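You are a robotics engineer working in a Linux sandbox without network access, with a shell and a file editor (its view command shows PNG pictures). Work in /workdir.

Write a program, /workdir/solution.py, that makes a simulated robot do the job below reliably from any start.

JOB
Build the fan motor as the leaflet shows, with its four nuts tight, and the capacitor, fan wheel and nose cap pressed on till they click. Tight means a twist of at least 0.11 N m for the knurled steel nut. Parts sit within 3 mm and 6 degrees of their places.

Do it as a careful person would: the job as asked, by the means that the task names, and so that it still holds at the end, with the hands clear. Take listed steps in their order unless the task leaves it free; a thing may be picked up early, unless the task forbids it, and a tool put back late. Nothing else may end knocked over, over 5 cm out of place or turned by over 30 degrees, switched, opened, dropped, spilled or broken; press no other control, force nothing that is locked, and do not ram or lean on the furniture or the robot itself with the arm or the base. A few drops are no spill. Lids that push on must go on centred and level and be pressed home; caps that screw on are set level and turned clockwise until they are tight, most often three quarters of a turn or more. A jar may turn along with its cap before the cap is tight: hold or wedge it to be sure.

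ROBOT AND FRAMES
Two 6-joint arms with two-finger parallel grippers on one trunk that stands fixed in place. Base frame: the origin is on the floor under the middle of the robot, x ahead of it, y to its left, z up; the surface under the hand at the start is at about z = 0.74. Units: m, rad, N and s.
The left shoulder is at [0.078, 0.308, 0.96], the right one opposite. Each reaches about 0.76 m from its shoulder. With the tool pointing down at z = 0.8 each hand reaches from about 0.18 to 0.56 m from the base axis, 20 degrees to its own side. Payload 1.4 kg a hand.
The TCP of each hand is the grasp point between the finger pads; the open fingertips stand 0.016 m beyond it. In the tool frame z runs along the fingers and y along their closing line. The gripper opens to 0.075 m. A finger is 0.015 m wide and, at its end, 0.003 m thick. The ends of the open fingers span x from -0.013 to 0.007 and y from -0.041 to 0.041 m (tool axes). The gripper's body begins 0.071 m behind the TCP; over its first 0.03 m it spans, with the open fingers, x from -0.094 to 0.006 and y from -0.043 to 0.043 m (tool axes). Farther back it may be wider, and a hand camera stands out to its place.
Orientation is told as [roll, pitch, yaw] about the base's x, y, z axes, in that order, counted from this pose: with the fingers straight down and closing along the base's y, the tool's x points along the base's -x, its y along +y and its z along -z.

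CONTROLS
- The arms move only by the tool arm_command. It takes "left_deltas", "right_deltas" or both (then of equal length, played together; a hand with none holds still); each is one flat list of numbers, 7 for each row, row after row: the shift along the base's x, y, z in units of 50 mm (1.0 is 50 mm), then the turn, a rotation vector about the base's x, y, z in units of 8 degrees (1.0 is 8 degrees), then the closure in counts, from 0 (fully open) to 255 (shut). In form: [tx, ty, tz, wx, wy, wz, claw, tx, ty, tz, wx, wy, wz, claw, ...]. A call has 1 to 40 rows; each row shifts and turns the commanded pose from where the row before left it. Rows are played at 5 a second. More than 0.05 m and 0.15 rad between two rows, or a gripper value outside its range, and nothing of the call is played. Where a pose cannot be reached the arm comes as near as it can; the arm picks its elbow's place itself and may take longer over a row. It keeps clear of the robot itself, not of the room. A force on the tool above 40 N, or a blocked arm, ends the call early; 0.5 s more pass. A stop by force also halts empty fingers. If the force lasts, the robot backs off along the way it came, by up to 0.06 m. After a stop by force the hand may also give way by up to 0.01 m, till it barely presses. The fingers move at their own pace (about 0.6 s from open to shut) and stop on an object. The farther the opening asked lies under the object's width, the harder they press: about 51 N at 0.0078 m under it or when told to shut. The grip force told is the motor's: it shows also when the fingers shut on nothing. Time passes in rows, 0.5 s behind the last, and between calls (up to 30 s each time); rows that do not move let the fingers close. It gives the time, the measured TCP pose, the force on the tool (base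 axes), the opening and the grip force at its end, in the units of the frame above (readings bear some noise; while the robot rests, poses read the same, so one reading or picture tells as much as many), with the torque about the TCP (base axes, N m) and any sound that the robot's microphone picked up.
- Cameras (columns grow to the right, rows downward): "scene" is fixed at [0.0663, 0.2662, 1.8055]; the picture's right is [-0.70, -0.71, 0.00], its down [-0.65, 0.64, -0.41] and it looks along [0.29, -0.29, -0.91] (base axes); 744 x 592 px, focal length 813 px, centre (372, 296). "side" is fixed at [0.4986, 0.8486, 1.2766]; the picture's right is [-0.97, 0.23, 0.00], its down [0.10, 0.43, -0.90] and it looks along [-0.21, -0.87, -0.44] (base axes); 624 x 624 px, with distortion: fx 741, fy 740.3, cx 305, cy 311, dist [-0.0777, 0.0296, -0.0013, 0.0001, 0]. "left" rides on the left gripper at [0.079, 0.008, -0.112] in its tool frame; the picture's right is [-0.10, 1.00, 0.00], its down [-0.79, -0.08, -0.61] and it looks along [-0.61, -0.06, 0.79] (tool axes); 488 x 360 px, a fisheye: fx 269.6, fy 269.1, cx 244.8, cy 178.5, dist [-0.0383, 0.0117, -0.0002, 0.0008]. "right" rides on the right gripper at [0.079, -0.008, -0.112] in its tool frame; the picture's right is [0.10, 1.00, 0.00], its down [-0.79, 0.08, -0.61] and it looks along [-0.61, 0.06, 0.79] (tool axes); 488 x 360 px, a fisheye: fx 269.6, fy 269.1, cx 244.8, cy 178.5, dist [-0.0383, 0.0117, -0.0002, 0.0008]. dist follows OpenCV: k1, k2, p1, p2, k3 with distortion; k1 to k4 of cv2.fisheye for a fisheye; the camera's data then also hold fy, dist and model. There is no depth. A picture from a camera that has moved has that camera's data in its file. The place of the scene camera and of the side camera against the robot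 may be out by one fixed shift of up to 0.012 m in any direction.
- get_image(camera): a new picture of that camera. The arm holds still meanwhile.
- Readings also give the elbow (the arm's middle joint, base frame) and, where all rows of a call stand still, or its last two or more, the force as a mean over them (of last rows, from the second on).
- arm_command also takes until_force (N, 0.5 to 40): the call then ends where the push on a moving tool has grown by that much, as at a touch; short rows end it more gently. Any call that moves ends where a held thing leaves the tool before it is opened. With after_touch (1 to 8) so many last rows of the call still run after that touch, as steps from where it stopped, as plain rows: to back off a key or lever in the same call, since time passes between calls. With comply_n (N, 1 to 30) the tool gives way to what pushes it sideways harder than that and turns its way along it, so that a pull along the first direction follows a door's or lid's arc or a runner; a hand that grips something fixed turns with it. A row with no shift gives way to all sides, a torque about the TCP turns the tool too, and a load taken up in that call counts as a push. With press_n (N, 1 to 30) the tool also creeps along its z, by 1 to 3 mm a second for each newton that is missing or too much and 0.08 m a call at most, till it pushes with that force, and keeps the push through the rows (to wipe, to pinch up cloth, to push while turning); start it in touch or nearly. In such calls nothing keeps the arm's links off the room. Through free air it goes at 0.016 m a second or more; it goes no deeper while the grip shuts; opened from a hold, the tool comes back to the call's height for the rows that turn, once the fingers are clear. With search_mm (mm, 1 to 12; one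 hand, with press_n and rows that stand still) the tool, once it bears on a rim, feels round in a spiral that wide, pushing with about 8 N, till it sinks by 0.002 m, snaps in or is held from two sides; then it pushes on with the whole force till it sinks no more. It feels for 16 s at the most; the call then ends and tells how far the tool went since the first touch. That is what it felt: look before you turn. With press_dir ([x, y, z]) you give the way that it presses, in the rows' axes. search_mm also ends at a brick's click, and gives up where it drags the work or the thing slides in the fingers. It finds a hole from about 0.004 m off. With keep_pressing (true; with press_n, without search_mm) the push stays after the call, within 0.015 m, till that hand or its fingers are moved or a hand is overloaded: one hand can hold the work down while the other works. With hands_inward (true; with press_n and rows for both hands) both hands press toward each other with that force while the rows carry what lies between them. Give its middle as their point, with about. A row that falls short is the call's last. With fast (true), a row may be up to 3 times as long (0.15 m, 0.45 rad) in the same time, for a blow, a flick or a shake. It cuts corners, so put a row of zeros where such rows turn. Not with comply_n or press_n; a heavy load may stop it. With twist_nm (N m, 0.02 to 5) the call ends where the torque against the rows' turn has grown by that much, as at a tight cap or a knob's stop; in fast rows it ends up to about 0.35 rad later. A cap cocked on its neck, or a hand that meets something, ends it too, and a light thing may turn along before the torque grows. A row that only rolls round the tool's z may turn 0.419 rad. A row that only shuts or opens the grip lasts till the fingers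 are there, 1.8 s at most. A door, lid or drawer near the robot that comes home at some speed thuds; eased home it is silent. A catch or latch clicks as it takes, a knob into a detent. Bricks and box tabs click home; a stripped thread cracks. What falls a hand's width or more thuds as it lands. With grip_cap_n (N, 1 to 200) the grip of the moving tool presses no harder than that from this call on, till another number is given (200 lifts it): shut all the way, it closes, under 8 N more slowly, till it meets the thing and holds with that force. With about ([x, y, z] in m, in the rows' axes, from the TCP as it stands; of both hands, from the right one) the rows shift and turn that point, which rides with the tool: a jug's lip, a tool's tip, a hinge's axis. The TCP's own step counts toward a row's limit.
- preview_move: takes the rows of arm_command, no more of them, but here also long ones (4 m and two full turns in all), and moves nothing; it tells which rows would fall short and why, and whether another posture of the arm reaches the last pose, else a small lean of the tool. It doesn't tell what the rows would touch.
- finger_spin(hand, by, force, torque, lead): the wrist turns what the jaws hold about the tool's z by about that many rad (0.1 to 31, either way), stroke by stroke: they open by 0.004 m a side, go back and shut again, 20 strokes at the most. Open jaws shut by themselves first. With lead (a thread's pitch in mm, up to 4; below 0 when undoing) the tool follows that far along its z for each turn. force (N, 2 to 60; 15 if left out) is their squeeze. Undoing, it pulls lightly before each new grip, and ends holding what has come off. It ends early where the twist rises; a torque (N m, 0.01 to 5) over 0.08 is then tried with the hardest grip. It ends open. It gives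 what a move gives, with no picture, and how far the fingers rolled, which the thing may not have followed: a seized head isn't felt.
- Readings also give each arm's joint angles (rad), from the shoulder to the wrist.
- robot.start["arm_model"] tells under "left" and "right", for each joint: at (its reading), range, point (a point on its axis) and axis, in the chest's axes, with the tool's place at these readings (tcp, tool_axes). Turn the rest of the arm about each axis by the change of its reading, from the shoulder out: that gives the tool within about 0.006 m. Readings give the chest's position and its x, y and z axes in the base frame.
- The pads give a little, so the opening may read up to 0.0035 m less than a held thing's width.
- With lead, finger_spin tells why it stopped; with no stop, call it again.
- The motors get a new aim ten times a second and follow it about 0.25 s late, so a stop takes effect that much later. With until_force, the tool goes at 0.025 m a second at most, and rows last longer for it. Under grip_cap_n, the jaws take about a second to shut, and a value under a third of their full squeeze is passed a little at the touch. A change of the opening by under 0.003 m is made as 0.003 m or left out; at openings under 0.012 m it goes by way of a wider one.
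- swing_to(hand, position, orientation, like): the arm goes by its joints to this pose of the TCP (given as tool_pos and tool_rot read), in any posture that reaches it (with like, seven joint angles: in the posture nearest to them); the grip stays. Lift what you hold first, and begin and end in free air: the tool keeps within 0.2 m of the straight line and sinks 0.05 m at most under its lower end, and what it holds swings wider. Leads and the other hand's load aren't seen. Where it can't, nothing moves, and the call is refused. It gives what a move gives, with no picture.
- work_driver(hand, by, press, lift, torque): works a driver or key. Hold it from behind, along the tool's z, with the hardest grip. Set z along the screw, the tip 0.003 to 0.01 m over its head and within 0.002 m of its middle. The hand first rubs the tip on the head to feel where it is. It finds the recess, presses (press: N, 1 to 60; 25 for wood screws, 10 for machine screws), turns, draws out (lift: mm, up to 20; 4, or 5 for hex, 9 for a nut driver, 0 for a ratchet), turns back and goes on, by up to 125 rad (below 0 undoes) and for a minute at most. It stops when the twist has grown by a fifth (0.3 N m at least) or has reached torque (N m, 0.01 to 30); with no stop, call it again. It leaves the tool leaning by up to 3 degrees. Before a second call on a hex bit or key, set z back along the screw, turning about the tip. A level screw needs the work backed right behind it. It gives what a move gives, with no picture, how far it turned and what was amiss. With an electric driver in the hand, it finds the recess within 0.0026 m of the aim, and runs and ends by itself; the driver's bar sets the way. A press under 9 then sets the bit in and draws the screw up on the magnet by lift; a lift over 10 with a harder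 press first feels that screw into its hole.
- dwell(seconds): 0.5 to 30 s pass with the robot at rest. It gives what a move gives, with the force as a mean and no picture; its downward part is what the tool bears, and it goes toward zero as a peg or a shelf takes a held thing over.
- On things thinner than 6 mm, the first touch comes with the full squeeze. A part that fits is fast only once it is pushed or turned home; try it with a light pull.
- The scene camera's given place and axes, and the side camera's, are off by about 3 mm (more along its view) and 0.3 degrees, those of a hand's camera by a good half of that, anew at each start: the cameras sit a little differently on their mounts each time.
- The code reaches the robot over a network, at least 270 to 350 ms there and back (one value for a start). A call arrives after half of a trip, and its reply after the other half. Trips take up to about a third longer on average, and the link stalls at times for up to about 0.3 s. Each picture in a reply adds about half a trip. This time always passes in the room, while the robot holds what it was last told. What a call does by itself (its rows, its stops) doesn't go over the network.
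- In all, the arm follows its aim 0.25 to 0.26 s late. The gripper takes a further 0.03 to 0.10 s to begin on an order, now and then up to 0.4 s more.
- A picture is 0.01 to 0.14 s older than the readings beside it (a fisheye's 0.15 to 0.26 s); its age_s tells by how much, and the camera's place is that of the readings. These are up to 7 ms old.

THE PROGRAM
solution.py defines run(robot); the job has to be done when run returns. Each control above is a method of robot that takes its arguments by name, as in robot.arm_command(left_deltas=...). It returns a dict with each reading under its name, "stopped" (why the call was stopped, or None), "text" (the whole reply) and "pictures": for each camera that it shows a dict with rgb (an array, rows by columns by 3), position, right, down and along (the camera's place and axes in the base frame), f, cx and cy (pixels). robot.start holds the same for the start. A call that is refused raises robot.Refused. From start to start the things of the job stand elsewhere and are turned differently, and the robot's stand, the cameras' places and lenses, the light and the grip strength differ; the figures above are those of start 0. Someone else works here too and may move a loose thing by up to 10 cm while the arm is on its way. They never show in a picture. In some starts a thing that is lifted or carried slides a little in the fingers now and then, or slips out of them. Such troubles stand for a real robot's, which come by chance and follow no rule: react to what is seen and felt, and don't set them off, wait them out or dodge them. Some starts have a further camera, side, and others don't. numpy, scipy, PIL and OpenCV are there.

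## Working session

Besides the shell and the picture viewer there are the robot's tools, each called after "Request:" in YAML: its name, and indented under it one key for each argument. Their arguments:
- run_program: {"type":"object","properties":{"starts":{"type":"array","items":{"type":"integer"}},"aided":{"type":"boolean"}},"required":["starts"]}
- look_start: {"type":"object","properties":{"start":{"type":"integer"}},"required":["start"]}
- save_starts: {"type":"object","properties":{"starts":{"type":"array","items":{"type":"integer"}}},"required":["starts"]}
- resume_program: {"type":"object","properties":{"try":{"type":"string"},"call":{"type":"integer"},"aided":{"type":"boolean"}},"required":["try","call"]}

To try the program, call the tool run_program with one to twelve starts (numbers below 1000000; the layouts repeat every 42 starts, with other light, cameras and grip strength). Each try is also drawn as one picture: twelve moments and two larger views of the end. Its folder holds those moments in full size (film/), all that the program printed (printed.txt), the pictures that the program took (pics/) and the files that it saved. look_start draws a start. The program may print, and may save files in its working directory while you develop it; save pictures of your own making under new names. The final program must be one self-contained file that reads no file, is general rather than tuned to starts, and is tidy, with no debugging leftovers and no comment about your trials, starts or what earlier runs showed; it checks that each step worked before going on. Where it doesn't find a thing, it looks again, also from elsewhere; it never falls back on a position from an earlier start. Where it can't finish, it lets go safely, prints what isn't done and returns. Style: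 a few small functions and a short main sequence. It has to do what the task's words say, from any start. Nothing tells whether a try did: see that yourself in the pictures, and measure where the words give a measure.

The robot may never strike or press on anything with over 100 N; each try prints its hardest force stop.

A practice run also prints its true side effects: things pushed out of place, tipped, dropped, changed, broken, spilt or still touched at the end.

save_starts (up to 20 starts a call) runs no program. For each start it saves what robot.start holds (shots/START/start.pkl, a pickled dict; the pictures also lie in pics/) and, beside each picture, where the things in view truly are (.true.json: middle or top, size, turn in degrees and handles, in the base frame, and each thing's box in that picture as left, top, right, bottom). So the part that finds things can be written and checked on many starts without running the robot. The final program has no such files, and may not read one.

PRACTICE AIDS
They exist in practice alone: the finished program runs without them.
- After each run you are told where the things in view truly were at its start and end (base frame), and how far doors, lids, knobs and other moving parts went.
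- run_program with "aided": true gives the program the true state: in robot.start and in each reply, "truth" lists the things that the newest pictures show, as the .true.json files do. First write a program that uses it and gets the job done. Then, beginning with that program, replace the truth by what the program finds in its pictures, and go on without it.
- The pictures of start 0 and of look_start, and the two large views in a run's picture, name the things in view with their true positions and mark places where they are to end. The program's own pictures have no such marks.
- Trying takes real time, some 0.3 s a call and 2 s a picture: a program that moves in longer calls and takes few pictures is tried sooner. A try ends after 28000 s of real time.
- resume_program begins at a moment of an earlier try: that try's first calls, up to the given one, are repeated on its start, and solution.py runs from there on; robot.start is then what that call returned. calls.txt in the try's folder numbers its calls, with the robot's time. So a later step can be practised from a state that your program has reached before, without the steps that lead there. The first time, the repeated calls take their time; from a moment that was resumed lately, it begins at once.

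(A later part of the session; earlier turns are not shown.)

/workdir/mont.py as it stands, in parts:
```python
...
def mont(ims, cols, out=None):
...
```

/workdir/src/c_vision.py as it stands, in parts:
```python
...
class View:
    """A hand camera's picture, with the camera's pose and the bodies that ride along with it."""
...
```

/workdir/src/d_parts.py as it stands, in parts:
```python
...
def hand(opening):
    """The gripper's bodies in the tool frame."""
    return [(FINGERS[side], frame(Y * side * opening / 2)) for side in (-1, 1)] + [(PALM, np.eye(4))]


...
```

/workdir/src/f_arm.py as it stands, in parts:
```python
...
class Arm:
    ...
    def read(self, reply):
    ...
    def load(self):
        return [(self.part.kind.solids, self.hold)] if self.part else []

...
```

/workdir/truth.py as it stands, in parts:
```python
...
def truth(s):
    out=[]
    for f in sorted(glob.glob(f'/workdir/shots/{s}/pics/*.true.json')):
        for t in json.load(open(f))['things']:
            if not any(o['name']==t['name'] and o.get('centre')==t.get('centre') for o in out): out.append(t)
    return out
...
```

```bash
cd /workdir && cat src/a_head.py src/b_shape.py src/c_vision.py
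```

```text
"""Builds the fan motor of the leaflet with two arms, guided by their hand cameras.

All places are in the bench frame: its origin lies on the mat under the motor's shaft, x points
away from the robot, y to its left, z up. Sizes of parts are written in mm, all else is in m and rad.
"""
import itertools

import cv2
import numpy as np
from scipy.spatial import ConvexHull
from scipy.spatial.distance import cdist
from scipy.spatial.transform import Rotation

MM, DEG = 1e-3, np.pi / 180
X, Y, Z = np.eye(3)
RANDOM = np.random.default_rng(0)


class Trouble(Exception):
    """A step did not work."""


# ---------------------------------------------------------------- poses

def frame(shift=(0, 0, 0), turn=(0, 0, 0)):
    """The 4 x 4 pose with this shift and this rotation vector."""
    pose = np.eye(4)
    pose[:3, :3], pose[:3, 3] = cv2.Rodrigues(np.array(turn, float))[0], shift
    return pose


inv = np.linalg.inv


def carry(pose, points):
    return np.asarray(points) @ pose[:3, :3].T + pose[:3, 3]


def rotvec(pose):
    return Rotation.from_matrix(pose[:3, :3]).as_rotvec()


def twist(step, centre):
    """The motion that turns by step[3:] about a centre and shifts by step[:3]."""
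    return frame(centre + step[:3], step[3:]) @ frame(-centre)


def gap_between(goal, pose):
    """The shift and the turn that take pose to goal."""
    return np.r_[goal[:3, 3] - pose[:3, 3], rotvec(goal @ inv(pose))]


def skew(v):
    return np.cross(np.eye(3), v)


def unit(v):
    return v / (np.linalg.norm(v, axis=-1, keepdims=True) + 1e-12)


def size(v):
    return float(np.linalg.norm(v))


def spread(across, up, tilt, spin):
    """The covariance of a pose, from its doubts in mm and degrees."""
    return np.diag(np.square([across * MM, across * MM, up * MM, tilt * DEG, tilt * DEG, spin * DEG]))


# ---------------------------------------------------------------- shapes

PLAIN, UNSEEN = (0, 0, 0), None
DARK, LIGHT = (-0.33, -0.33, -0.33), (0.33, 0.33, 0.33)
WOOD, NOT_GREEN, RED, TEAL = (1, 0, -1), (1, -1, 0), (1, -0.5, -0.5), (-1, 0.5, 0.5)


class Solid:
    """A convex body with sample points along its edges.

    key is the way in which its colour differs from what surrounds it, so that only its outline is
    sought; with PLAIN any edge counts, with UNSEEN none.
    """

    def __init__(self, corners, key):
        self.corners, self.key = np.array(corners, float) * MM, key
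        hull = ConvexHull(self.corners)
        self.planes = hull.equations[np.unique(hull.equations.round(5), axis=0, return_index=True)[1]]
        self.centre = self.corners.mean(0)
        self.radius = np.linalg.norm(self.corners - self.centre, axis=1).max()
        rows = []
        for face, (corner, others) in enumerate(zip(hull.simplices, hull.neighbors)):
            for k, other in enumerate(others):
                normals = hull.equations[[face, other], :3]
                if face < other and normals[0] @ normals[1] < 0.9999:
                    a, b = self.corners[np.delete(corner, k)]
                    count = int(np.ceil(size(b - a) / (1.5 * MM if size(b - a) < 0.2 else 4 * MM)))
                    along = (np.arange(count)[:, None] + 0.5) / count
                    rows.append(np.c_[a + along * (b - a), np.tile(np.r_[(b - a) / count, normals.ravel()], (count, 1))])
        self.edges = np.vstack(rows).reshape(-1, 4, 3)  # point, step along the edge, normals of both faces
        self.bulky = hull.volume / hull.area > 0.1 * MM
        cell = (4 if self.radius < 0.06 else 10) * MM
        spaced = np.unique((self.edges[:, 0] / cell).round(), axis=0, return_index=True)[1]
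        self.points = np.vstack([self.edges[spaced, 0], self.corners[:8]])

    def hides(self, eye, points):
        """Which of the points lie behind or in this body, seen from the eye."""
        rays = points - eye
        reach = np.clip(rays @ (self.centre - eye) / (rays * rays).sum(1), 0, 1)
        near = np.linalg.norm(eye + reach[:, None] * rays - self.centre, axis=1) < self.radius
        slope = rays[near] @ self.planes[:, :3].T + 1e-12
        meet = -(self.planes[:, :3] @ eye + self.planes[:, 3] + 0.03 * MM) / slope
        enter = np.where(slope < 0, meet, 0).max(1, initial=0)
        near[near] = enter < np.where(slope > 0, meet, 1).min(1, initial=1)
        return near


def box(xs, ys, zs, key):
    return Solid(list(itertools.product(xs, ys, zs)), key)


def lathe(profile, key, at=(0, 0)):
    """A round body about an upright axis, from its (radius, height) pairs."""
    angles = np.arange(28) * 2 * np.pi / 28
    return Solid([(at[0] + r * np.cos(a), at[1] + r * np.sin(a), z) for r, z in profile for a in angles], key)


def rod(radius, low, high, key, at=(0, 0)):
    return lathe([(radius, low), (radius, high)], key, at)


def disc(radius, height, key, at=(0, 0)):
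    """The mouth of a hole."""
    return rod(radius, height - 0.02, height + 0.02, key, at)


def hidden(bodies, eye, points):
    """Which points are hidden by the bodies, each a list of solids with its pose."""
    out = np.zeros(len(points), bool)
    for solids, pose in bodies:
        back = inv(pose)
        own_eye, own = carry(back, eye), carry(back, points)
        for solid in solids:
            out |= solid.hides(own_eye, own)
    return out


# ---------------------------------------------------------------- pictures

class View:
    """A hand camera's picture, with the camera's pose and the bodies that ride along with it."""

    def __init__(self, picture, pose, riders):
        self.lens, self.pose, self.riders = picture, pose, riders
        self.rgb = cv2.GaussianBlur(picture["rgb"].astype(np.float32), (0, 0), 0.6)
        self.balance()

    @property
    def eye(self):
        return self.pose[:3, 3]

    @property
    def hand(self):
        return [(solids, self.pose @ pose) for solids, pose in self.riders]

    def balance(self):
        """Scales the colours so that the mat is a grey of 150."""
        points = np.mgrid[-0.18:0.1:0.01, -0.39:0.37:0.01, 0:1].reshape(3, -1).T
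        points = points[self.shows(points)]
        points = points[~hidden(self.hand, self.eye, points)]
        if len(points) > 20:
            self.rgb *= (150 / (np.median(self.colours(self.project(points)), axis=0) + 1)).astype(np.float32)

    def project(self, points):
        own, lens = (points - self.eye) @ self.pose[:3, :3], self.lens
        off = np.hypot(own[..., 0], own[..., 1]) + 1e-12
        angle = np.minimum(np.arctan2(off, own[..., 2]), 1.5)
        bent = angle * np.polyval(np.r_[lens["dist"][::-1], 1], angle ** 2)
        return own[..., :2] * (bent / off)[..., None] * [lens["f"], lens["fy"]] + [lens["cx"], lens["cy"]]

    def rays(self, pixels):
        lens = self.lens
        flat = (np.asarray(pixels, float) - [lens["cx"], lens["cy"]]) / [lens["f"], lens["fy"]]
        bent = angle = np.linalg.norm(flat, axis=-1, keepdims=True)
        for _ in range(5):
            angle = bent / np.polyval(np.r_[lens["dist"][::-1], 1], angle ** 2)
        return np.concatenate([unit(flat) * np.sin(angle), np.cos(angle)], -1) @ self.pose[:3, :3].T

    def shows(self, points):
        middle = np.array(self.rgb.shape[1::-1]) / 2
        off = self.project(points) - middle
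        return (np.abs(off) < middle - 4).all(-1) & (np.linalg.norm(off, axis=-1) < 1.09 * middle[0])

    def colours(self, pixels):
        grid = pixels.astype(np.float32).reshape(len(pixels), -1, 2)
        found = cv2.remap(self.rgb, grid, None, cv2.INTER_LINEAR, borderMode=cv2.BORDER_REPLICATE)
        return found.reshape(*pixels.shape[:-1], 3)

    def outline(self, bodies, others):
        """Points some 3 pixels apart on the visible edges of the bodies, with their normals and keys."""
        placed = [(s, pose) for solids, pose in bodies for s in solids if s.key is not UNSEEN]
        edges = np.vstack([s.edges @ pose[:3, :3].T + np.outer((1, 0, 0, 0), pose[:3, 3]) for s, pose in placed])
        keys = np.vstack([np.tile(s.key, (len(s.edges), 1)) for s, _ in placed])
        points = edges[:, 0]
        facing = np.einsum("nkj,nj->nk", edges[:, 2:], self.eye - points) > 0
        crease = facing.all(1) & ((edges[:, 2] * edges[:, 3]).sum(1) < 0.6) & ~keys.any(1)
        keep = np.flatnonzero(((facing[:, 0] != facing[:, 1]) | crease) & self.shows(points))
        along = self.project(points[keep] + edges[keep, 1]) - self.project(points[keep])
        spaced = np.diff(np.cumsum(np.linalg.norm(along, axis=1)) // 3, prepend=0) > 0
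        keep, along = keep[spaced], along[spaced]
        seen = ~hidden(bodies + others + self.hand, self.eye, points[keep])
        keep, normals = keep[seen], unit(along[seen]) @ [[0, 1], [-1, 0]]
        outward = self.project(points[keep] + MM * (edges[keep, 2] + edges[keep, 3])) - self.project(points[keep])
        return points[keep], normals * np.where((normals * outward).sum(1) < 0, -1, 1)[:, None], keys[keep]

    def edges_near(self, points, normals, keys, reach):
        """The strongest colour steps along each normal: their offsets in pixels and their weights."""
        steps = np.arange(-reach - 1.5, reach + 1.6, 0.5)
        lines = self.project(points)[:, None] + steps[:, None] * normals[:, None]
        sideways = (normals @ [[0, 1], [-1, 0]])[:, None]
        colour = sum(self.colours(lines + k * sideways) for k in (-1.2, 0, 1.2)) / 3
        change = colour[:, :-4] - colour[:, 4:]
        light = change.mean(2, keepdims=True)
        plain = np.sqrt(light[..., 0] ** 2 + 4 * ((change - light) ** 2).sum(2))
        strength = np.where(keys.any(1)[:, None], np.einsum("nsj,nj->ns", change, keys), plain)
        left, mid, right = strength[:, :-2], strength[:, 1:-1], strength[:, 2:]
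        weight = np.where((mid >= left) & (mid > right) & (mid > 0), mid ** 2 / (mid ** 2 + 15 ** 2), 0)
        offset = steps[3:-3] + np.clip(0.25 * (left - right) / np.minimum(left - 2 * mid + right, -1e-6), -0.25, 0.25)
        best = np.argsort(-weight, axis=1)[:, :4]
        return np.take_along_axis(offset, best, 1), np.take_along_axis(weight, best, 1)


def best_step(slopes, offsets, weights, start, tries):
    """The step, in units of its doubt, that puts most outline points on edges; with its information."""
    steps = start + RANDOM.normal(size=(tries, 6)) * (np.arange(tries) > 0)[:, None]
    offsets = offsets + (slopes @ start)[:, None]
    widest = np.clip(0.5 * np.median(np.linalg.norm(slopes, axis=1)), 1.0, 5.0) if tries > 1 else 1.0
    trust = min(0.4, 4 / np.sqrt(len(slopes)))
    squares = (slopes[:, :, None] * slopes[:, None]).reshape(-1, 36)
    for k, width in enumerate(np.r_[np.geomspace(widest, 0.7, 7), 0.6, 0.6, 0.6]):
        miss = (offsets - (steps @ slopes.T)[..., None]).astype(np.float32)
        match = weights * np.exp(-0.5 * (miss / np.float32(width)) ** 2)
        total = match.sum(2) + 0.3
        score = trust * np.log(total / 0.3).sum(1) - 0.5 * (steps ** 2).sum(1)
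        keep = np.argsort(-score)[:32 - 3 * k]
        steps, miss, match, total = steps[keep], miss[keep], match[keep], total[keep]
        info = ((1 - 0.3 / total) @ squares).reshape(-1, 6, 6) * trust / width ** 2
        pull = ((match * miss).sum(2) / total) @ slopes * trust / width ** 2 - steps
        steps = steps + np.linalg.solve(info + np.eye(6), pull[..., None])[..., 0]
    return steps[0], info[0], total[0] - 0.3


class Fit:
    """The motion that lays some bodies on their edges in the views; doubt is its covariance about a centre.

    quality is the share of their visible outline that lies on edges, count the number of outline
    points, info the inverse covariance that the pictures alone give.
    """

    def __init__(self, views, bodies, doubt, centre, others=(), tries=300):
        self.motion, self.step, self.info, self.quality, self.count = np.eye(4), np.zeros(6), np.zeros((6, 6)), 0.0, 0
        root = np.linalg.cholesky(doubt)
        for first in (True, False, False):
            moved = [(solids, self.motion @ pose) for solids, pose in bodies]
            rows = [self.measure(view, view.outline(moved, list(others)), centre, root, first) for view in views]
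            if not any(rows):
                return
            slopes, offsets, weights = (np.vstack(column) for column in zip(*filter(None, rows)))
            step, info, match = best_step(slopes, offsets, weights, inv(root) @ self.step, tries if first else 1)
            self.step, self.info = root @ step, inv(root).T @ info @ inv(root)
            self.motion = twist(self.step, centre)
            self.quality, self.count = float(np.minimum(match, 1).mean()), len(match)

    def measure(self, view, outline, centre, root, wide):
        points, normals, keys = outline
        if len(points) < 4:
            return None
        pixels = view.project(points)
        slope = np.stack([((view.project(points + 1e-5 * a) - pixels) * normals).sum(1) / 1e-5 for a in np.eye(3)], 1)
        slopes = np.c_[slope, np.cross(points - centre - self.step[:3], slope)] @ root
        reach = np.clip(2.5 * np.percentile(np.linalg.norm(slopes, axis=1), 80) + 2, 3, 45) if wide else 3
        return (slopes, *view.edges_near(points, normals, keys, round(reach)))
```

```bash
cd /workdir && cat src/d_parts.py src/e_chain.py
```

```text
# ---------------------------------------------------------------- the bench, the hand and the parts

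def slab(xs, zs, ys, key):
    """A body with a four-cornered side view."""
    return Solid([(x, y, z) for x, z in zip(xs, zs) for y in ys], key)


def finger(side):
    stations = [(16, 1.9, -5.5), (5, 4, -15), (-10, 6.5, -24.5), (-25, 12.4, -33.6), (-40, 18.7, -60), (-51, 23.1, -94),
                (-71, 24, -94)]
    return [Solid([(x, y, z) for z, thick, front in pair for x in (7, front) for y in (0, side * thick)],
                  DARK if pair[1][0] > -45 else UNSEEN) for pair in zip(stations, stations[1:])]


def blade(angle):
    corners = [(r, side * half, z) for r, half in ((11, 8.4), (74.3, 30.9)) for side in (-1, 1) for z in (-0.6, 0.6)]
    return Solid(carry(frame((0, 0, 8), Z * angle) @ frame(turn=X * 12.5 * DEG), corners), TEAL)


STUDS = [(21, -30), (21, 30), (-21, 30), (-21, -30)]
MAT = (-194.5, 114.2), (-408, 389)
TABLE = -0.011
BENCH = [
    box(*MAT, (-11, -1), NOT_GREEN), box((-230, 400), (-900, 430), (-40, -11), UNSEEN),
    slab((135.7, 136.7, 280.3, 281.3), (-11, -11, 254, 254), (-222.7, 202.9), LIGHT),
    box((150, 350), (215, 420), (-11, 110), UNSEEN), box((150, 350), (-520, -235), (-11, 110), UNSEEN),
    box((-61.5, -18.5), (-165.5, -144.5), (0, 7.2), DARK),
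    rod(13.9, 0, 14.2, WOOD, (-60, 250)), rod(11, 0, 8, WOOD, (-10, 140)), rod(12, 0, 5, WOOD, (10, -315)),
    *[box((s * 42, s * 50.3), ys, (0, 6.6), WOOD) for s in (-1, 1) for ys in ((-84, -65.5), (31.5, 50))],
    *[box((s * 21.7, s * 40.3), ys, (0, 6.6), WOOD) for s in (-1, 1) for ys in ((-94.1, -85.8), (51.8, 60.1))],
]
BASE = [
    box((-41, 41), (-85, 51), (0, 9), PLAIN), box((-40.5, -27.5), (-20, 20), (9, 9.1), LIGHT),
    rod(13, 9, 17, PLAIN), disc(9, 17, PLAIN),
    box((-21.4, 21.4), (-78.4, -57.6), (9, 25), PLAIN), box((-18.8, 18.8), (-75.8, -60.2), (24.98, 25.02), DARK),
    *[lathe([(5.9, 9), (5.2, 35.8)], PLAIN, at) for at in STUDS], *[rod(2.12, 35.8, 82, PLAIN, at) for at in STUDS],
]
TRUNK = [box((-82, 163), (-433, 433), (794, 857), UNSEEN), rod(45, 857, 1800, UNSEEN),  # in the robot's frame
         *[rod(55, 857, 1020, UNSEEN, (65, y)) for y in (-300, 300)]]
FINGERS = {side: finger(side) for side in (-1, 1)}
PALM = [box((-94, 8), (-48, 48), (-104, -66), UNSEEN), rod(34, -200, -104, UNSEEN, (-44, 0))]
CAMERA = [box((70, 102), (-24, 24), (-139, -105), UNSEEN), box((-10, 70), (-12, 12), (-134, -118), UNSEEN)]
MOUNTS = {"left": frame((0.0790, 0.0078, -0.1119), (-0.4963, -0.5475, 1.6016)),
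          "right": frame((0.0790, -0.0077, -0.1134), (-0.5333, -0.4839, 1.4154))}
ROUND = 24


def hand(opening):
    """The gripper's bodies in the tool frame."""
    return [(FINGERS[side], frame(Y * side * opening / 2)) for side in (-1, 1)] + [(PALM, np.eye(4))]


class Kind:
    """A sort of part, modelled upright with its origin under its middle.

    grips: width, height and closing axis (None if round) of each place to hold it by.
    seats: where such parts belong in the motor. depth: their way down from the first touch.
    drop: how far above its seat one may be let go. turns: how many turns about its axis look alike.
    """

    def __init__(self, name, solids, grips, seats, depth, drop=0, turns=ROUND):
        self.name, self.solids, self.turns = name, solids, turns
        self.grips = [(width * MM, height * MM, axis) for width, height, axis in grips]
        self.seats = [frame(np.array(seat) * MM) for seat in seats]
        self.depth, self.drop = depth * MM, drop * MM
        self.corners = np.vstack([solid.corners for solid in solids])
        self.middle = Z * self.corners[:, 2].max() / 2


BUSH = Kind("bronze bush", [lathe([(7.7, 0), (7.7, 15), (7.1, 16)], WOOD), disc(4.5, 16, DARK)],
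            [(15.5, 14, None)], [(0, 0, 9)], 8, drop=1)
FELT = Kind("felt ring", [rod(15.4, 0, 5.5, PLAIN), disc(8.8, 5.5, DARK)], [(30.5, 4, None)], [(0, 0, 17)], 8, drop=2)
CAPACITOR = Kind("capacitor", [box((-18, 18), (-7.1, 7.1), (7, 33), DARK)]
                 + [box((x - 3, x + 3), (-0.4, 0.4), (0, 7), UNSEEN) for x in (-10, 10)],
                 [(36, 25, X), (14.2, 27, Y)], [(0, -68, 10)], 15, turns=2)
CORE = Kind("core", [box((-28.9, 28.9), (-37.9, 37.9), (9, 27), PLAIN), rod(27, 27, 36, WOOD), rod(27, 0, 9, WOOD),
                     disc(18.9, 36, PLAIN)] + [disc(2.9, 27, DARK, at) for at in STUDS],
            [(58, 20, X), (54, 34, None)], [(0, 0, 27)], 46, turns=2)
ROTOR = Kind("rotor", [rod(3.9, 0, 92, PLAIN), rod(2.9, 92, 123.5, PLAIN), rod(6.9, 14, 22, PLAIN),
                       lathe([(14.5, 22), (16.5, 24.5), (16.5, 43), (14.5, 45.5)], PLAIN)],
             [(7.8, 84, None)], [(0, 0, 11)], 52)
SLEEVE = Kind("sleeve", [rod(5.9, 0, 17.7, DARK), disc(2.6, 17.7, DARK)],
              [(11.8, 14, None)], [(*at, 54) for at in STUDS], 28, drop=3)
COLLAR = Kind("red collar", [rod(7.1, 0, 13, RED), disc(4.3, 13, DARK)], [(14.2, 9, None)], [(0, 0, 56.5)], 78, drop=3)
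PLATE = Kind("bearing plate", [box((-29, 29), (-38, 38), (0, 3.3), PLAIN), rod(10.7, 3.3, 15.6, PLAIN),
                               disc(7.2, 15.6, WOOD), disc(4.4, 15.65, DARK)] + [disc(2.85, 3.3, DARK, at) for at in STUDS],
             [(21.4, 11.5, None)], [(0, 0, 72)], 63, turns=2)
NUT = Kind("nut", [rod(7.6, 2.4, 13.7, PLAIN), rod(5.5, 0, 2.4, PLAIN), disc(2.4, 13.7, DARK), disc(2.4, 0, DARK)],
           [(15, 8, None)], [(*at, 75.3) for at in STUDS], 7)
FAN = Kind("fan wheel", [rod(15.6, 0, 26, TEAL), disc(2.9, 26, DARK)] + [blade((k * 120 - 90) * DEG) for k in range(3)],
           [(31, 20, None)], [(0, 0, 103)], 32, turns=3)
NOSE = Kind("nose cap", [lathe([(11.5, 0), (11.5, 12), (9.8, 16.5), (6, 20), (1, 21.5)], PLAIN)],
            [(23, 8, None)], [(0, 0, 129)], 6)
STEPS = [BUSH, CAPACITOR, FELT, CORE, ROTOR, COLLAR, SLEEVE, PLATE, NUT, FAN, NOSE]


class Part:
    """One part and where it is. seat is its place in the motor once it is there."""

    def __init__(self, kind, pose):
        self.kind, self.pose, self.seat = kind, pose, None

    @property
    def body(self):
        return self.kind.solids, self.pose

    @property
    def middle(self):
        return carry(self.pose, self.kind.middle)


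class Obstacles:
    """Bodies gathered so that their distance from others is quickly found."""

    def __init__(self, bodies):
        placed = [(solid, pose) for solids, pose in bodies for solid in solids if solid.bulky]
        self.planes = [solid.planes @ inv(pose) for solid, pose in placed]
        self.centres = np.array([carry(pose, solid.centre) for solid, pose in placed])
        self.radii = np.array([solid.radius for solid, _ in placed])
        self.points = np.vstack([carry(pose, solid.points) for solid, pose in placed])

    def gaps(self, points):
        near = cdist(self.centres, points) < self.radii[:, None] + 0.02
        return [(points[near[k]] @ self.planes[k][:, :3].T + self.planes[k][:, 3]).max(1).min()
                for k in np.flatnonzero(near.any(1))]

    def gaps_to(self, other, pose):
        """The gaps, up to 2 cm, between these solids and the other ones, were those at this pose."""
        return np.minimum([0.02] + self.gaps(carry(pose, other.points)) + other.gaps(carry(inv(pose), self.points)), 0.02)


# ---------------------------------------------------------------- an arm's joints

LINKS = [frame(shift) for shift in ((0, 0, 0), (0.02, 0, 0), (0, 0, 0.264), (0.245, 0, 0.06), (0.074, 0, 0), (0, 0, 0))]
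AXES = np.array([Z, Y, Y, Y, Z, X])
FLANGE = frame((0.1663, 0, -0.044), Y * np.pi / 2)
LIMITS = np.array([(-2.0, 2.0), (-1.5, 2.0), (-1.15, 1.46), (-1.52, 1.52), (-1.5, 1.5), (-2.04, 2.04)])
MASSES = np.array([0, 0, 1.2, 0.75, 0.55, 0.35, 0.6])  # lumped at the joints and in the hand, kg


def chain(angles):
    """The poses of the six joints and of the tool, seen from the shoulder."""
    poses = [np.eye(4)]
    for link, axis, angle in zip(LINKS, AXES, angles):
        poses.append(poses[-1] @ link @ frame(turn=axis * angle))
    return np.array(poses[1:] + [poses[-1] @ FLANGE])


def angles_for(tools):
    """The joint angles that give these tool poses."""
    wrists = tools @ inv(FLANGE)
    yaw = np.arctan2(wrists[..., 1, 3], wrists[..., 0, 3])
    cos, sin = np.cos(yaw)[..., None], np.sin(yaw)[..., None]
    x, y, z = cos * wrists[..., 0, :] + sin * wrists[..., 1, :], cos * wrists[..., 1, :] - sin * wrists[..., 0, :], wrists[..., 2, :]
    pitch, swing = np.arctan2(-z[..., 0], x[..., 0]), np.arcsin(np.clip(y[..., 0], -1, 1))
    out, up = x[..., 3] - 0.02 - 0.074 * np.cos(pitch), z[..., 3] + 0.074 * np.sin(pitch)
    upper, lower = size(LINKS[2][:3, 3]), size(LINKS[3][:3, 3])
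    bend = np.arccos(np.clip((out ** 2 + up ** 2 - upper ** 2 - lower ** 2) / (2 * upper * lower), -1, 1))
    shoulder = np.arctan2(out, up) - np.arctan2(lower * np.sin(bend), upper + lower * np.cos(bend))
    elbow = bend - np.arctan2(0.245, 0.06)
    return np.stack([yaw, shoulder, elbow, pitch - shoulder - elbow, swing, np.arctan2(-y[..., 2], y[..., 1])], -1)


def leeway(angles):
    """How far the joints stay from their limits."""
    return np.minimum(angles - LIMITS[:, 0], LIMITS[:, 1] - angles).min(-1)


def weight_torques(angles):
    poses = chain(angles)
    places = np.vstack([poses[:6, :3, 3], carry(poses[6], (-0.04, 0, -0.09))])
    return np.array([np.cross(MASSES[k:] @ (places[k:] - places[k]), -9.81 * Z) @ poses[k, :3, :3] @ AXES[k]
                     for k in range(6)])
```

```bash
cd /workdir && cat src/f_arm.py src/g_cell.py x_survey.py devdraw.py dev.py build.py
```

```text
# ---------------------------------------------------------------- an arm that learns its own errors

DOWN = np.diag([-1.0, 1.0, -1.0, 1.0])
WIDEST = 0.0752
ERRORS = np.array([
    (0.025, 0.025, 0.006, 0.015, 0.015, 0.02),  # the robot's stand against the bench
    (0.015, 0.015, 0.02, 0.045, 0.045, 0.035),  # the joints' zeros
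    (1e-5, 0.001, 0.001, 0.008, 0.02, 1e-5),  # their give under the arm's weight, per N m
    (0.001, 0.001, 0.001, 0.003, 0.003, 0.003),  # the hand against the last joint
    (0.0025, 0.001, 0.0012, 0.002, 0.002, 0.002),  # play, which changes as the joints move
]).ravel()
PLAY = np.array([0.006, 0.05, 0.05, 0.08, 0.08, 0.08])  # the travel over which it changes


class Arm:
    """One arm. Readings and aims are in the robot's frame, tool poses in the bench frame."""

    def __init__(self, robot, side):
        self.robot, self.side, self.mount = robot, side, MOUNTS[side]
        self.shoulder = frame((0.06, 0.3 if side == "left" else -0.3, 0.96))
        self.stand, self.errors, self.doubt = np.eye(4), np.zeros(30), np.diag(ERRORS ** 2)
        self.claw, self.part, self.hold, self.angles = 0, None, None, None
        self.read(robot.start)
        self.aim = self.reading

    def read(self, reply):
        self.reading = frame(reply[self.side + "_tool_pos"])
        self.reading[:3, :3] = Rotation.from_euler("xyz", reply[self.side + "_tool_rot"]).as_matrix() @ DOWN[:3, :3]
        self.opening, self.reply = reply[self.side + "_finger_gap"], reply
        angles = angles_for(inv(self.shoulder) @ self.reading)
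        if self.angles is not None:
            self.forget(np.maximum(np.abs(angles - self.angles) - 0.001, 0) / PLAY)
        self.angles = angles

    def forget(self, share):
        """Makes the play in the joints uncertain again."""
        keep = np.r_[np.ones(24), np.exp(-share * np.ones(6))]
        self.errors = self.errors * keep
        self.doubt = self.doubt * np.outer(keep, keep) + np.diag((1 - keep ** 2) * ERRORS ** 2)

    def tool_at(self, angles, errors=None):
        """Where the tool truly is at these readings of the joints."""
        stand, zero, give, flange, play = (self.errors if errors is None else errors).reshape(5, 6)
        bent = chain(angles + zero + play + give * weight_torques(angles))[6]
        return frame(stand[:3], stand[3:]) @ self.stand @ self.shoulder @ bent @ frame(flange[:3], flange[3:])

    def angles_to(self, tools, near=None):
        """The readings of the joints at which the tool truly has these poses."""
        stand, zero, give, flange, play = self.errors.reshape(5, 6)
        bent = angles_for(inv(self.footing @ self.shoulder) @ tools @ inv(frame(flange[:3], flange[3:])))
        return bent - zero - play - give * weight_torques(bent - zero if near is None else near)

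    @property
    def footing(self):
        return frame(self.errors[:3], self.errors[3:6]) @ self.stand

    @property
    def tool(self):
        return self.tool_at(self.angles)

    def riders(self):
        """The bodies that move with the tool, in its frame."""
        return hand(self.opening) + [(CAMERA, np.eye(4))] + self.load()

    def load(self):
        return [(self.part.kind.solids, self.hold)] if self.part else []

    def view(self, picture=None):
        picture = picture or self.robot.get_image(camera=self.side)["pictures"][self.side]
        riders = [(solids, inv(self.mount) @ pose) for solids, pose in hand(self.opening)]
        return View(picture, self.tool @ self.mount, riders)

    def locate(self, view, bodies, others=(), tries=400):
        """Fits known bodies to the view; gives the fit and the errors of the arm that follow from it."""
        tool = self.tool
        slopes = np.array([gap_between(self.tool_at(self.angles, self.errors + 1e-5 * e), tool)
                           for e in np.eye(30)]).T * 1e5
        doubt = slopes @ self.doubt @ slopes.T
        wide = 2 * doubt + spread(0.5, 0.5, 0.15, 0.15)
        fit = Fit([view], bodies, wide, tool[:3, 3], others, tries)
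        gain = self.doubt @ slopes.T @ inv(np.eye(6) + fit.info @ (doubt + spread(0.1, 0.1, 0.05, 0.05)))
        pull = (fit.info + inv(wide)) @ gap_between(inv(fit.motion) @ tool, tool)
        return fit, (self.errors + gain @ pull, self.doubt - gain @ fit.info @ slopes @ self.doubt)

    def play(self, aims, **options):
        """Plays rows through these aims; tells whether the arm was stopped."""
        rows = []
        for aim in aims:
            step = gap_between(aim, self.aim)
            rows.append([*step[:3] / 0.05, *step[3:] / (8 * DEG), self.claw])
            self.aim = aim
        for first in range(0, len(rows), 40):
            deltas = [float(value) for row in rows[first:first + 40] for value in row]
            self.read(self.robot.arm_command(**{self.side + "_deltas": deltas}, **options))
            if self.reply["stopped"]:
                self.aim = self.reading
                return True
        return False

    def aims_through(self, stops, pace):
        """Aims along a path through these joint angles, at a share of the top speed."""
        lead, aims, last = gap_between(self.aim, self.reading), [], self.angles
        for stop in stops:
            fine = [self.shoulder @ chain(last + (stop - last) * k / 8)[6] for k in range(9)]
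            steps = np.array([gap_between(b, a) for a, b in zip(fine, fine[1:])]).reshape(8, 2, 3)
            count = max(1, int(np.ceil(8 * (np.linalg.norm(steps, axis=2) / (0.045 * pace, 0.135)).max())))
            aims += [self.shoulder @ chain(last + (stop - last) * (k + 1) / count)[6] for k in range(count)]
            last = stop
        return [twist(lead, aim[:3, 3]) @ aim for aim in aims]

    def go(self, goal, pace=0.3, **options):
        """Moves the tool straight to a pose."""
        tool = self.tool
        step = gap_between(goal, tool)
        count = int(size(step[:3]) / 0.015 + size(step[3:]) / 0.1) + 1
        stops = [self.angles_to(twist(step * (k + 1) / count, tool[:3, 3]) @ tool) for k in range(count)]
        if leeway(np.array(stops)).min() < 0:
            raise Trouble("a place is out of reach")
        return self.play(self.aims_through(stops, pace), **options)

    def settle(self, goal, within=0.4 * MM, tries=5, **options):
        """Goes to a pose and works off what friction leaves over."""
        for _ in range(tries):
            if self.go(goal, **options):
                raise Trouble("the hand met something")
            miss = gap_between(goal, self.tool)
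            if size(miss[:3]) < within and size(miss[3:]) < within / 0.06:
                return
        if size(miss[:3]) > 5 * MM:
            raise Trouble("the arm does not get there")

    def open_to(self, opening):
        self.claw = round(255 * float(np.clip(1 - opening / WIDEST, 0, 1)))


# ---------------------------------------------------------------- the work place

def hand_poses(point, headings, leans):
    """Tool poses at a point, for all these headings and forward leans of the fingers."""
    return np.array([frame(point, Z * heading) @ frame(turn=-Y * lean) @ DOWN for heading in headings for lean in leans])


def raised(poses, height):
    return frame(Z * height) @ poses


def strain(arm, tools, lean=22 * DEG):
    """How awkward these tool poses are for the arm; infinite where it cannot take them."""
    angles = arm.angles_to(tools, near=arm.angles)
    room, tilt = leeway(angles), np.arccos(np.clip(-tools[..., 2, 2], -1, 1))
    cost = (np.maximum(0.3 - room, 0) / 0.15) ** 2 + ((tilt - lean) / (20 * DEG)) ** 2 + angles ** 2 @ (0.3, 0, 0, 0, 0.5, 0.2)
    return np.where(room > 0.04, cost, np.inf)


class Cell:
    """The robot at its bench, with all that is known about the parts."""

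    def __init__(self, robot):
        self.robot, self.arms = robot, [Arm(robot, side) for side in MOUNTS]
        self.parts, self.motor = [], np.eye(4)

    def built(self):
        return [(BASE, self.motor)] + [(p.kind.solids, self.motor @ p.seat) for p in self.parts if p.seat is not None]

    def loose(self):
        return [p for p in self.parts if p.seat is None and all(p is not arm.part for arm in self.arms)]

    def bodies(self, but=None):
        return [(BENCH, np.eye(4))] + self.built() + [p.body for p in self.loose() if p is not but]

    def obstacles(self, arm, but=None):
        other = self.other(arm)
        return Obstacles(self.bodies(but) + [(TRUNK, arm.footing)] + [(s, other.tool @ p) for s, p in other.riders()])

    def other(self, arm):
        return self.arms[arm is self.arms[0]]

    def find_bench(self):
        """Finds the bench in front of the robot, in the first pictures."""
        for arm in self.arms:
            found = []
            for x, y in itertools.product(np.arange(0.30, 0.65, 0.08), np.arange(-0.25, 0.1, 0.08)):
                arm.stand = frame((-x, -y, -0.74 + TABLE))
                fit, state = arm.locate(arm.view(self.robot.start["pictures"][arm.side]), self.bodies())
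                found.append((fit.quality * min(fit.count, 300), arm.stand, state))
            _, arm.stand, (arm.errors, arm.doubt) = max(found, key=lambda f: f[0])

    def look(self, arm):
        """Takes a picture and learns from it where the hand is."""
        view = arm.view()
        others = [p.body for p in self.loose()] + [(s, arm.tool @ p) for s, p in arm.load()]
        fit, state = arm.locate(view, [(BENCH, np.eye(4))] + self.built(), others)
        if fit.quality > 0.3:
            arm.errors, arm.doubt = state
            view.pose = arm.tool @ arm.mount
        return view

    def travel(self, arm, goal):
        """Takes the hand to a pose, over all that is in the way."""
        self.park(self.other(arm))
        self.cross(arm, goal)

    def cross(self, arm, goal):
        start, world, riders = arm.tool, self.obstacles(arm), Obstacles(arm.riders())
        wanted = min(0.015, *(world.gaps_to(riders, pose).min() - MM for pose in (start, goal)))
        level = max(start[2, 3], goal[2, 3])
        if size(goal[:2, 3] - start[:2, 3]) > 0.06:
            tallest = max([0.04] + [carry(p.pose, p.kind.corners)[:, 2].max() for p in self.loose()])
            level = max(level, tallest + 0.025 + start[2, 3] - carry(start, riders.points)[:, 2].min())
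        best = (-np.inf, None)
        for extra in np.arange(0, 0.2, 0.025):
            tops = [arm.angles_to(raised(pose, level + extra - pose[2, 3])) for pose in (start, goal)]
            stops = [*np.clip(tops, LIMITS[:, 0] + 0.04, LIMITS[:, 1] - 0.04), arm.angles_to(goal)]
            way = np.vstack([np.linspace(a, b, 2 + int(size(b - a) / 0.06))[1:] for a, b in zip([arm.angles] + stops, stops)])
            best = max(best, (min(world.gaps_to(riders, arm.tool_at(q)).min() for q in way), stops), key=lambda b: b[0])
            if best[0] >= wanted:
                break
        if best[0] < min(wanted, 2 * MM):
            raise Trouble("there is no free way")
        if arm.play(arm.aims_through(best[1], 0.8)):
            raise Trouble("the hand met something on its way")

    def park(self, arm):
        side = np.sign(arm.shoulder[1, 3])
        goal = arm.footing @ hand_poses((0.27, side * 0.44, 1.0), [side * 0.5], [0.15])[0]
        if size(goal[:3, 3] - arm.tool[:3, 3]) > 0.03:
            self.cross(arm, goal)

    def look_at(self, point, arms=None, turn=0.0):
        """A view down on a point from a safe height; with turn, from one side."""
        tools = hand_poses(point, np.arange(-12, 12) * 15 * DEG, np.arange(-10, 45, 5) * DEG)
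        sight = tools[:, :3, :3] @ (-0.31, 0, 0.95)
        eye = tools[:, :3, :3] @ (0.079, 0, -0.112)
        tools[:, :3, 3] += sight * (np.maximum(0.18 + eye[:, 2:], 0.1) - point[2]) / sight[:, 2:] - eye
        best = (np.inf, None, None)
        for arm in arms or self.arms:
            world, riders = self.obstacles(arm), Obstacles(arm.riders())
            cost = strain(arm, tools, 0) + (arm.angles_to(tools, arm.angles)[:, 5] - turn) ** 2
            for k in np.argsort(cost)[:40]:
                if cost[k] < best[0] and world.gaps_to(riders, tools[k]).min() > 0.019:
                    best = (cost[k], arm, tools[k])
        if best[1] is None:
            raise Trouble("no hand can look there")
        self.travel(*best[1:])
        return self.look(best[1])


import pickle,time
def run(robot):
    t=time.time(); cell=Cell(robot); cell.find_bench(); out=[]
    loc=Arm.locate
    def locate(self,*a,**k):
        fit,st=loc(self,*a,**k); print(self.side,'q %.2f n %d'%(fit.quality,fit.count),six(fit.step),'lag',six(gap_between(self.aim,self.reading)),'z %.3f'%self.tool[2,3],'t',self.reply.get('time'),round(time.time()-t)); return fit,st

    for x,y in [(-.15,.32),(.03,.32),(.03,.17),(-.15,.17),(-.15,.02),(.03,.02),(.03,-.13),(-.15,-.13),(-.15,-.28),(.03,-.28),(.03,-.43),(-.15,-.43)]:
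        try:
            v=cell.look_at(np.array([x,y,0])); out.append((v.lens,v.pose,[p for _,p in v.riders]))
        except Trouble as e: print(x,y,e)
    pickle.dump((out,[(a.footing,a.errors) for a in cell.arms]),open('survey.pkl','wb'))
def draw(view,groups,s=2,crop=None,others=[],flip=True):
    im=cv2.resize(np.ascontiguousarray(view.lens['rgb'][...,::-1]),None,fx=s,fy=s,interpolation=cv2.INTER_CUBIC)
    for n,bodies in enumerate(groups):
        if not bodies: continue
        P,N,K=view.outline(bodies,others)
        for p in view.project(P): cv2.circle(im,(int(((p[0]+.5)*s-.5)*16),int(((p[1]+.5)*s-.5)*16)),12,[(255,0,255),(0,255,0),(255,255,0),(0,0,255)][n%4],-1,cv2.LINE_AA,4)
    if crop is not None:
        (u,v),w,h=view.project(np.array(crop[0])),crop[1],crop[2]
        u=int(np.clip(u,w,488-w)); v=int(np.clip(v,h,360-h)); im=im[int((v-h)*s):int((v+h)*s),int((u-w)*s):int((u+w)*s)]
    return np.ascontiguousarray(im[::-1,::-1]) if flip else im
def six(v): return np.r_[v[:3]/MM,v[3:]/DEG].round(1).tolist()
import glob, pickle, sys, time
from mont import mont
for f in sorted(glob.glob('/workdir/src/*.py')): exec(compile(open(f).read(),f,'exec'),globals())
exec(open('/workdir/devdraw.py').read())
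import sys,glob
s=''.join(open(f).read() for f in sorted(glob.glob('/workdir/src/*.py')))
for f in sys.argv[1:]: s+='\n'+open(f).read()
open('/workdir/solution.py','w').write(s.rstrip()+'\n'); compile(s,'solution.py','exec')
```

```bash
cd /workdir && cat truth.py mont.py && cat > t12.py <<'E'
exec(open('dev.py').read())
from truth import *
import glob
def survey(s):
    f=glob.glob(f'runs/00[89]_start{s}/survey.pkl')[0]
    out,arms=pickle.load(open(f,'rb'))
    return [View(p,pose,[(s_,r) for (s_,_),r in zip(hand(.0752),rid)]) for p,pose,rid in out],arms
if __name__=='__main__':
    vs,_=survey(int(sys.argv[1]))
    mont([np.clip(v.rgb[::-1,::-1,::-1],0,255).astype(np.uint8) for v in vs],4,'v/a.png')
    print(truth(int(sys.argv[1])%42))
E
python3 t12.py 30
```

```text
import json,glob,pickle,numpy as np
def truth(s):
    out=[]
    for f in sorted(glob.glob(f'/workdir/shots/{s}/pics/*.true.json')):
        for t in json.load(open(f))['things']:
            if not any(o['name']==t['name'] and o.get('centre')==t.get('centre') for o in out): out.append(t)
    return out
def start(s): return pickle.load(open(f'/workdir/shots/{s}/start.pkl','rb'))
import sys, cv2, numpy as np
def mont(ims, cols, out=None):
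    h=max(i.shape[0] for i in ims); w=max(i.shape[1] for i in ims)
    rows=(len(ims)+cols-1)//cols
    M=np.zeros((rows*h,cols*w,3),np.uint8)
    for k,i in enumerate(ims):
        if i.ndim==2: i=cv2.cvtColor(i,cv2.COLOR_GRAY2BGR)
        M[(k//cols)*h:(k//cols)*h+i.shape[0],(k%cols)*w:(k%cols)*w+i.shape[1]]=i
    if out: cv2.imwrite(out,M)
    return M
if __name__=='__main__':
    out=sys.argv[1]; cols=int(sys.argv[2]); s=float(sys.argv[3])
    ims=[]
    for f in sys.argv[4:]:
        i=cv2.imread(f); i=cv2.resize(i,None,fx=s,fy=s,interpolation=cv2.INTER_AREA if s<1 else cv2.INTER_CUBIC)
        cv2.putText(i,f[-24:],(3,12),0,0.4,(0,255,255),1)
        ims.append(i)
    mont(ims,cols,out)
[{'name': 'bronze bush', 'centre': [0.422, 0.089, 0.759], 'size': [0.016, 0.016, 0.016], 'yaw': 103.0, 'tilt': 0, 'foot_top_z': [0.751, 0.767], 'box': [301, 158, 311, 173]}, {'name': 'oil felt ring', 'centre': [0.379, 0.08, 0.762], 'size': [0.031, 0.031, 0.006], 'yaw': -90.0, 'tilt': 0, 'foot_top_z': [0.759, 0.765], 'box': [291, 132, 312, 153]}, {'name': 'wound motor core', 'centre': [0.434, 0.19, 0.769], 'size': [0.076, 0.058, 0.036], 'yaw': -90.0, 'tilt': 0, 'foot_top_z': [0.751, 0.787], 'box': [345, 153, 395, 196]}, {'name': 'motor rotor', 'centre': [0.227, 0.124, 0.813], 'size': [0.034, 0.034, 0.124], 'yaw': 95.0, 'tilt': 0, 'foot_top_z': [0.751, 0.875], 'box': [331, 22, 385, 66]}, {'name': 'red shaft collar', 'centre': [0.378, 0.026, 0.757], 'size': [0.015, 0.015, 0.013], 'yaw': 163.0, 'tilt': 0, 'foot_top_z': [0.751, 0.764], 'box': [259, 134, 270, 147]}, {'name': 'black stud sleeve', 'centre': [0.437, 0.275, 0.76], 'size': [0.012, 0.012, 0.018], 'yaw': -66.0, 'tilt': 0, 'foot_top_z': [0.751, 0.769], 'box': [404, 167, 414, 180]}, {'name': 'black stud sleeve', 'centre': [0.227,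 -0.024, 0.76], 'size': [0.012, 0.012, 0.018], 'yaw': 7.0, 'tilt': 0, 'foot_top_z': [0.751, 0.769], 'box': [213, 29, 225, 42]}, {'name': 'black stud sleeve', 'centre': [0.279, 0.19, 0.76], 'size': [0.012, 0.012, 0.018], 'yaw': 175.0, 'tilt': 0, 'foot_top_z': [0.751, 0.769], 'box': [379, 73, 394, 87]}, {'name': 'black stud sleeve', 'centre': [0.27, -0.005, 0.76], 'size': [0.012, 0.012, 0.018], 'yaw': -27.0, 'tilt': 0, 'foot_top_z': [0.751, 0.769], 'box': [232, 61, 244, 74]}, {'name': 'bearing plate', 'centre': [0.449, -0.23, 0.769], 'size': [0.076, 0.058, 0.016], 'yaw': -90.0, 'tilt': 0, 'foot_top_z': [0.761, 0.777], 'box': [95, 167, 140, 195]}, {'name': 'knurled steel nut', 'centre': [0.166, -0.093, 0.747], 'size': [0.015, 0.015, 0.014], 'yaw': 26.0, 'tilt': 180, 'foot_top_z': [0.74, 0.754], 'box': [153, -10, 170, 3]}, {'name': 'knurled steel nut', 'centre': [0.168, -0.265, 0.747], 'size': [0.015, 0.015, 0.014], 'yaw': -85.0, 'tilt': 180, 'foot_top_z': [0.74, 0.754], 'box': [50, 20, 66, 35]}, {'name': 'knurled steel nut', 'centre': [0.321, -0.501, 0.747], 'size': [0.015, 0.015, 0.014], 'yaw': -122.0, 'tilt': 90, 'foot_top_z': [0.737, 0.757], 'box': [2, 125, 10, 135]}, {'name': 'knurled steel nut', 'centre': [0.239, -0.401, 0.758], 'size': [0.015, 0.015, 0.014], 'yaw': -100.0, 'tilt': 0, 'foot_top_z': [0.751, 0.765], 'box': [8, 83, 20, 96]}, {'name': 'black run capacitor', 'centre': [0.349, -0.215, 0.769], 'size': [0.015, 0.037, 0.033], 'yaw': -90.0, 'tilt': 0, 'foot_top_z': [0.753, 0.786], 'box': [91, 121, 114, 151]}, {'name': 'teal fan wheel', 'centre': [0.399, -0.377, 0.77], 'size': [0.135, 0.154, 0.026], 'yaw': -90.0, 'tilt': 0, 'foot_top_z': [0.757, 0.783], 'box': [26, 123, 85, 191]}]
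```

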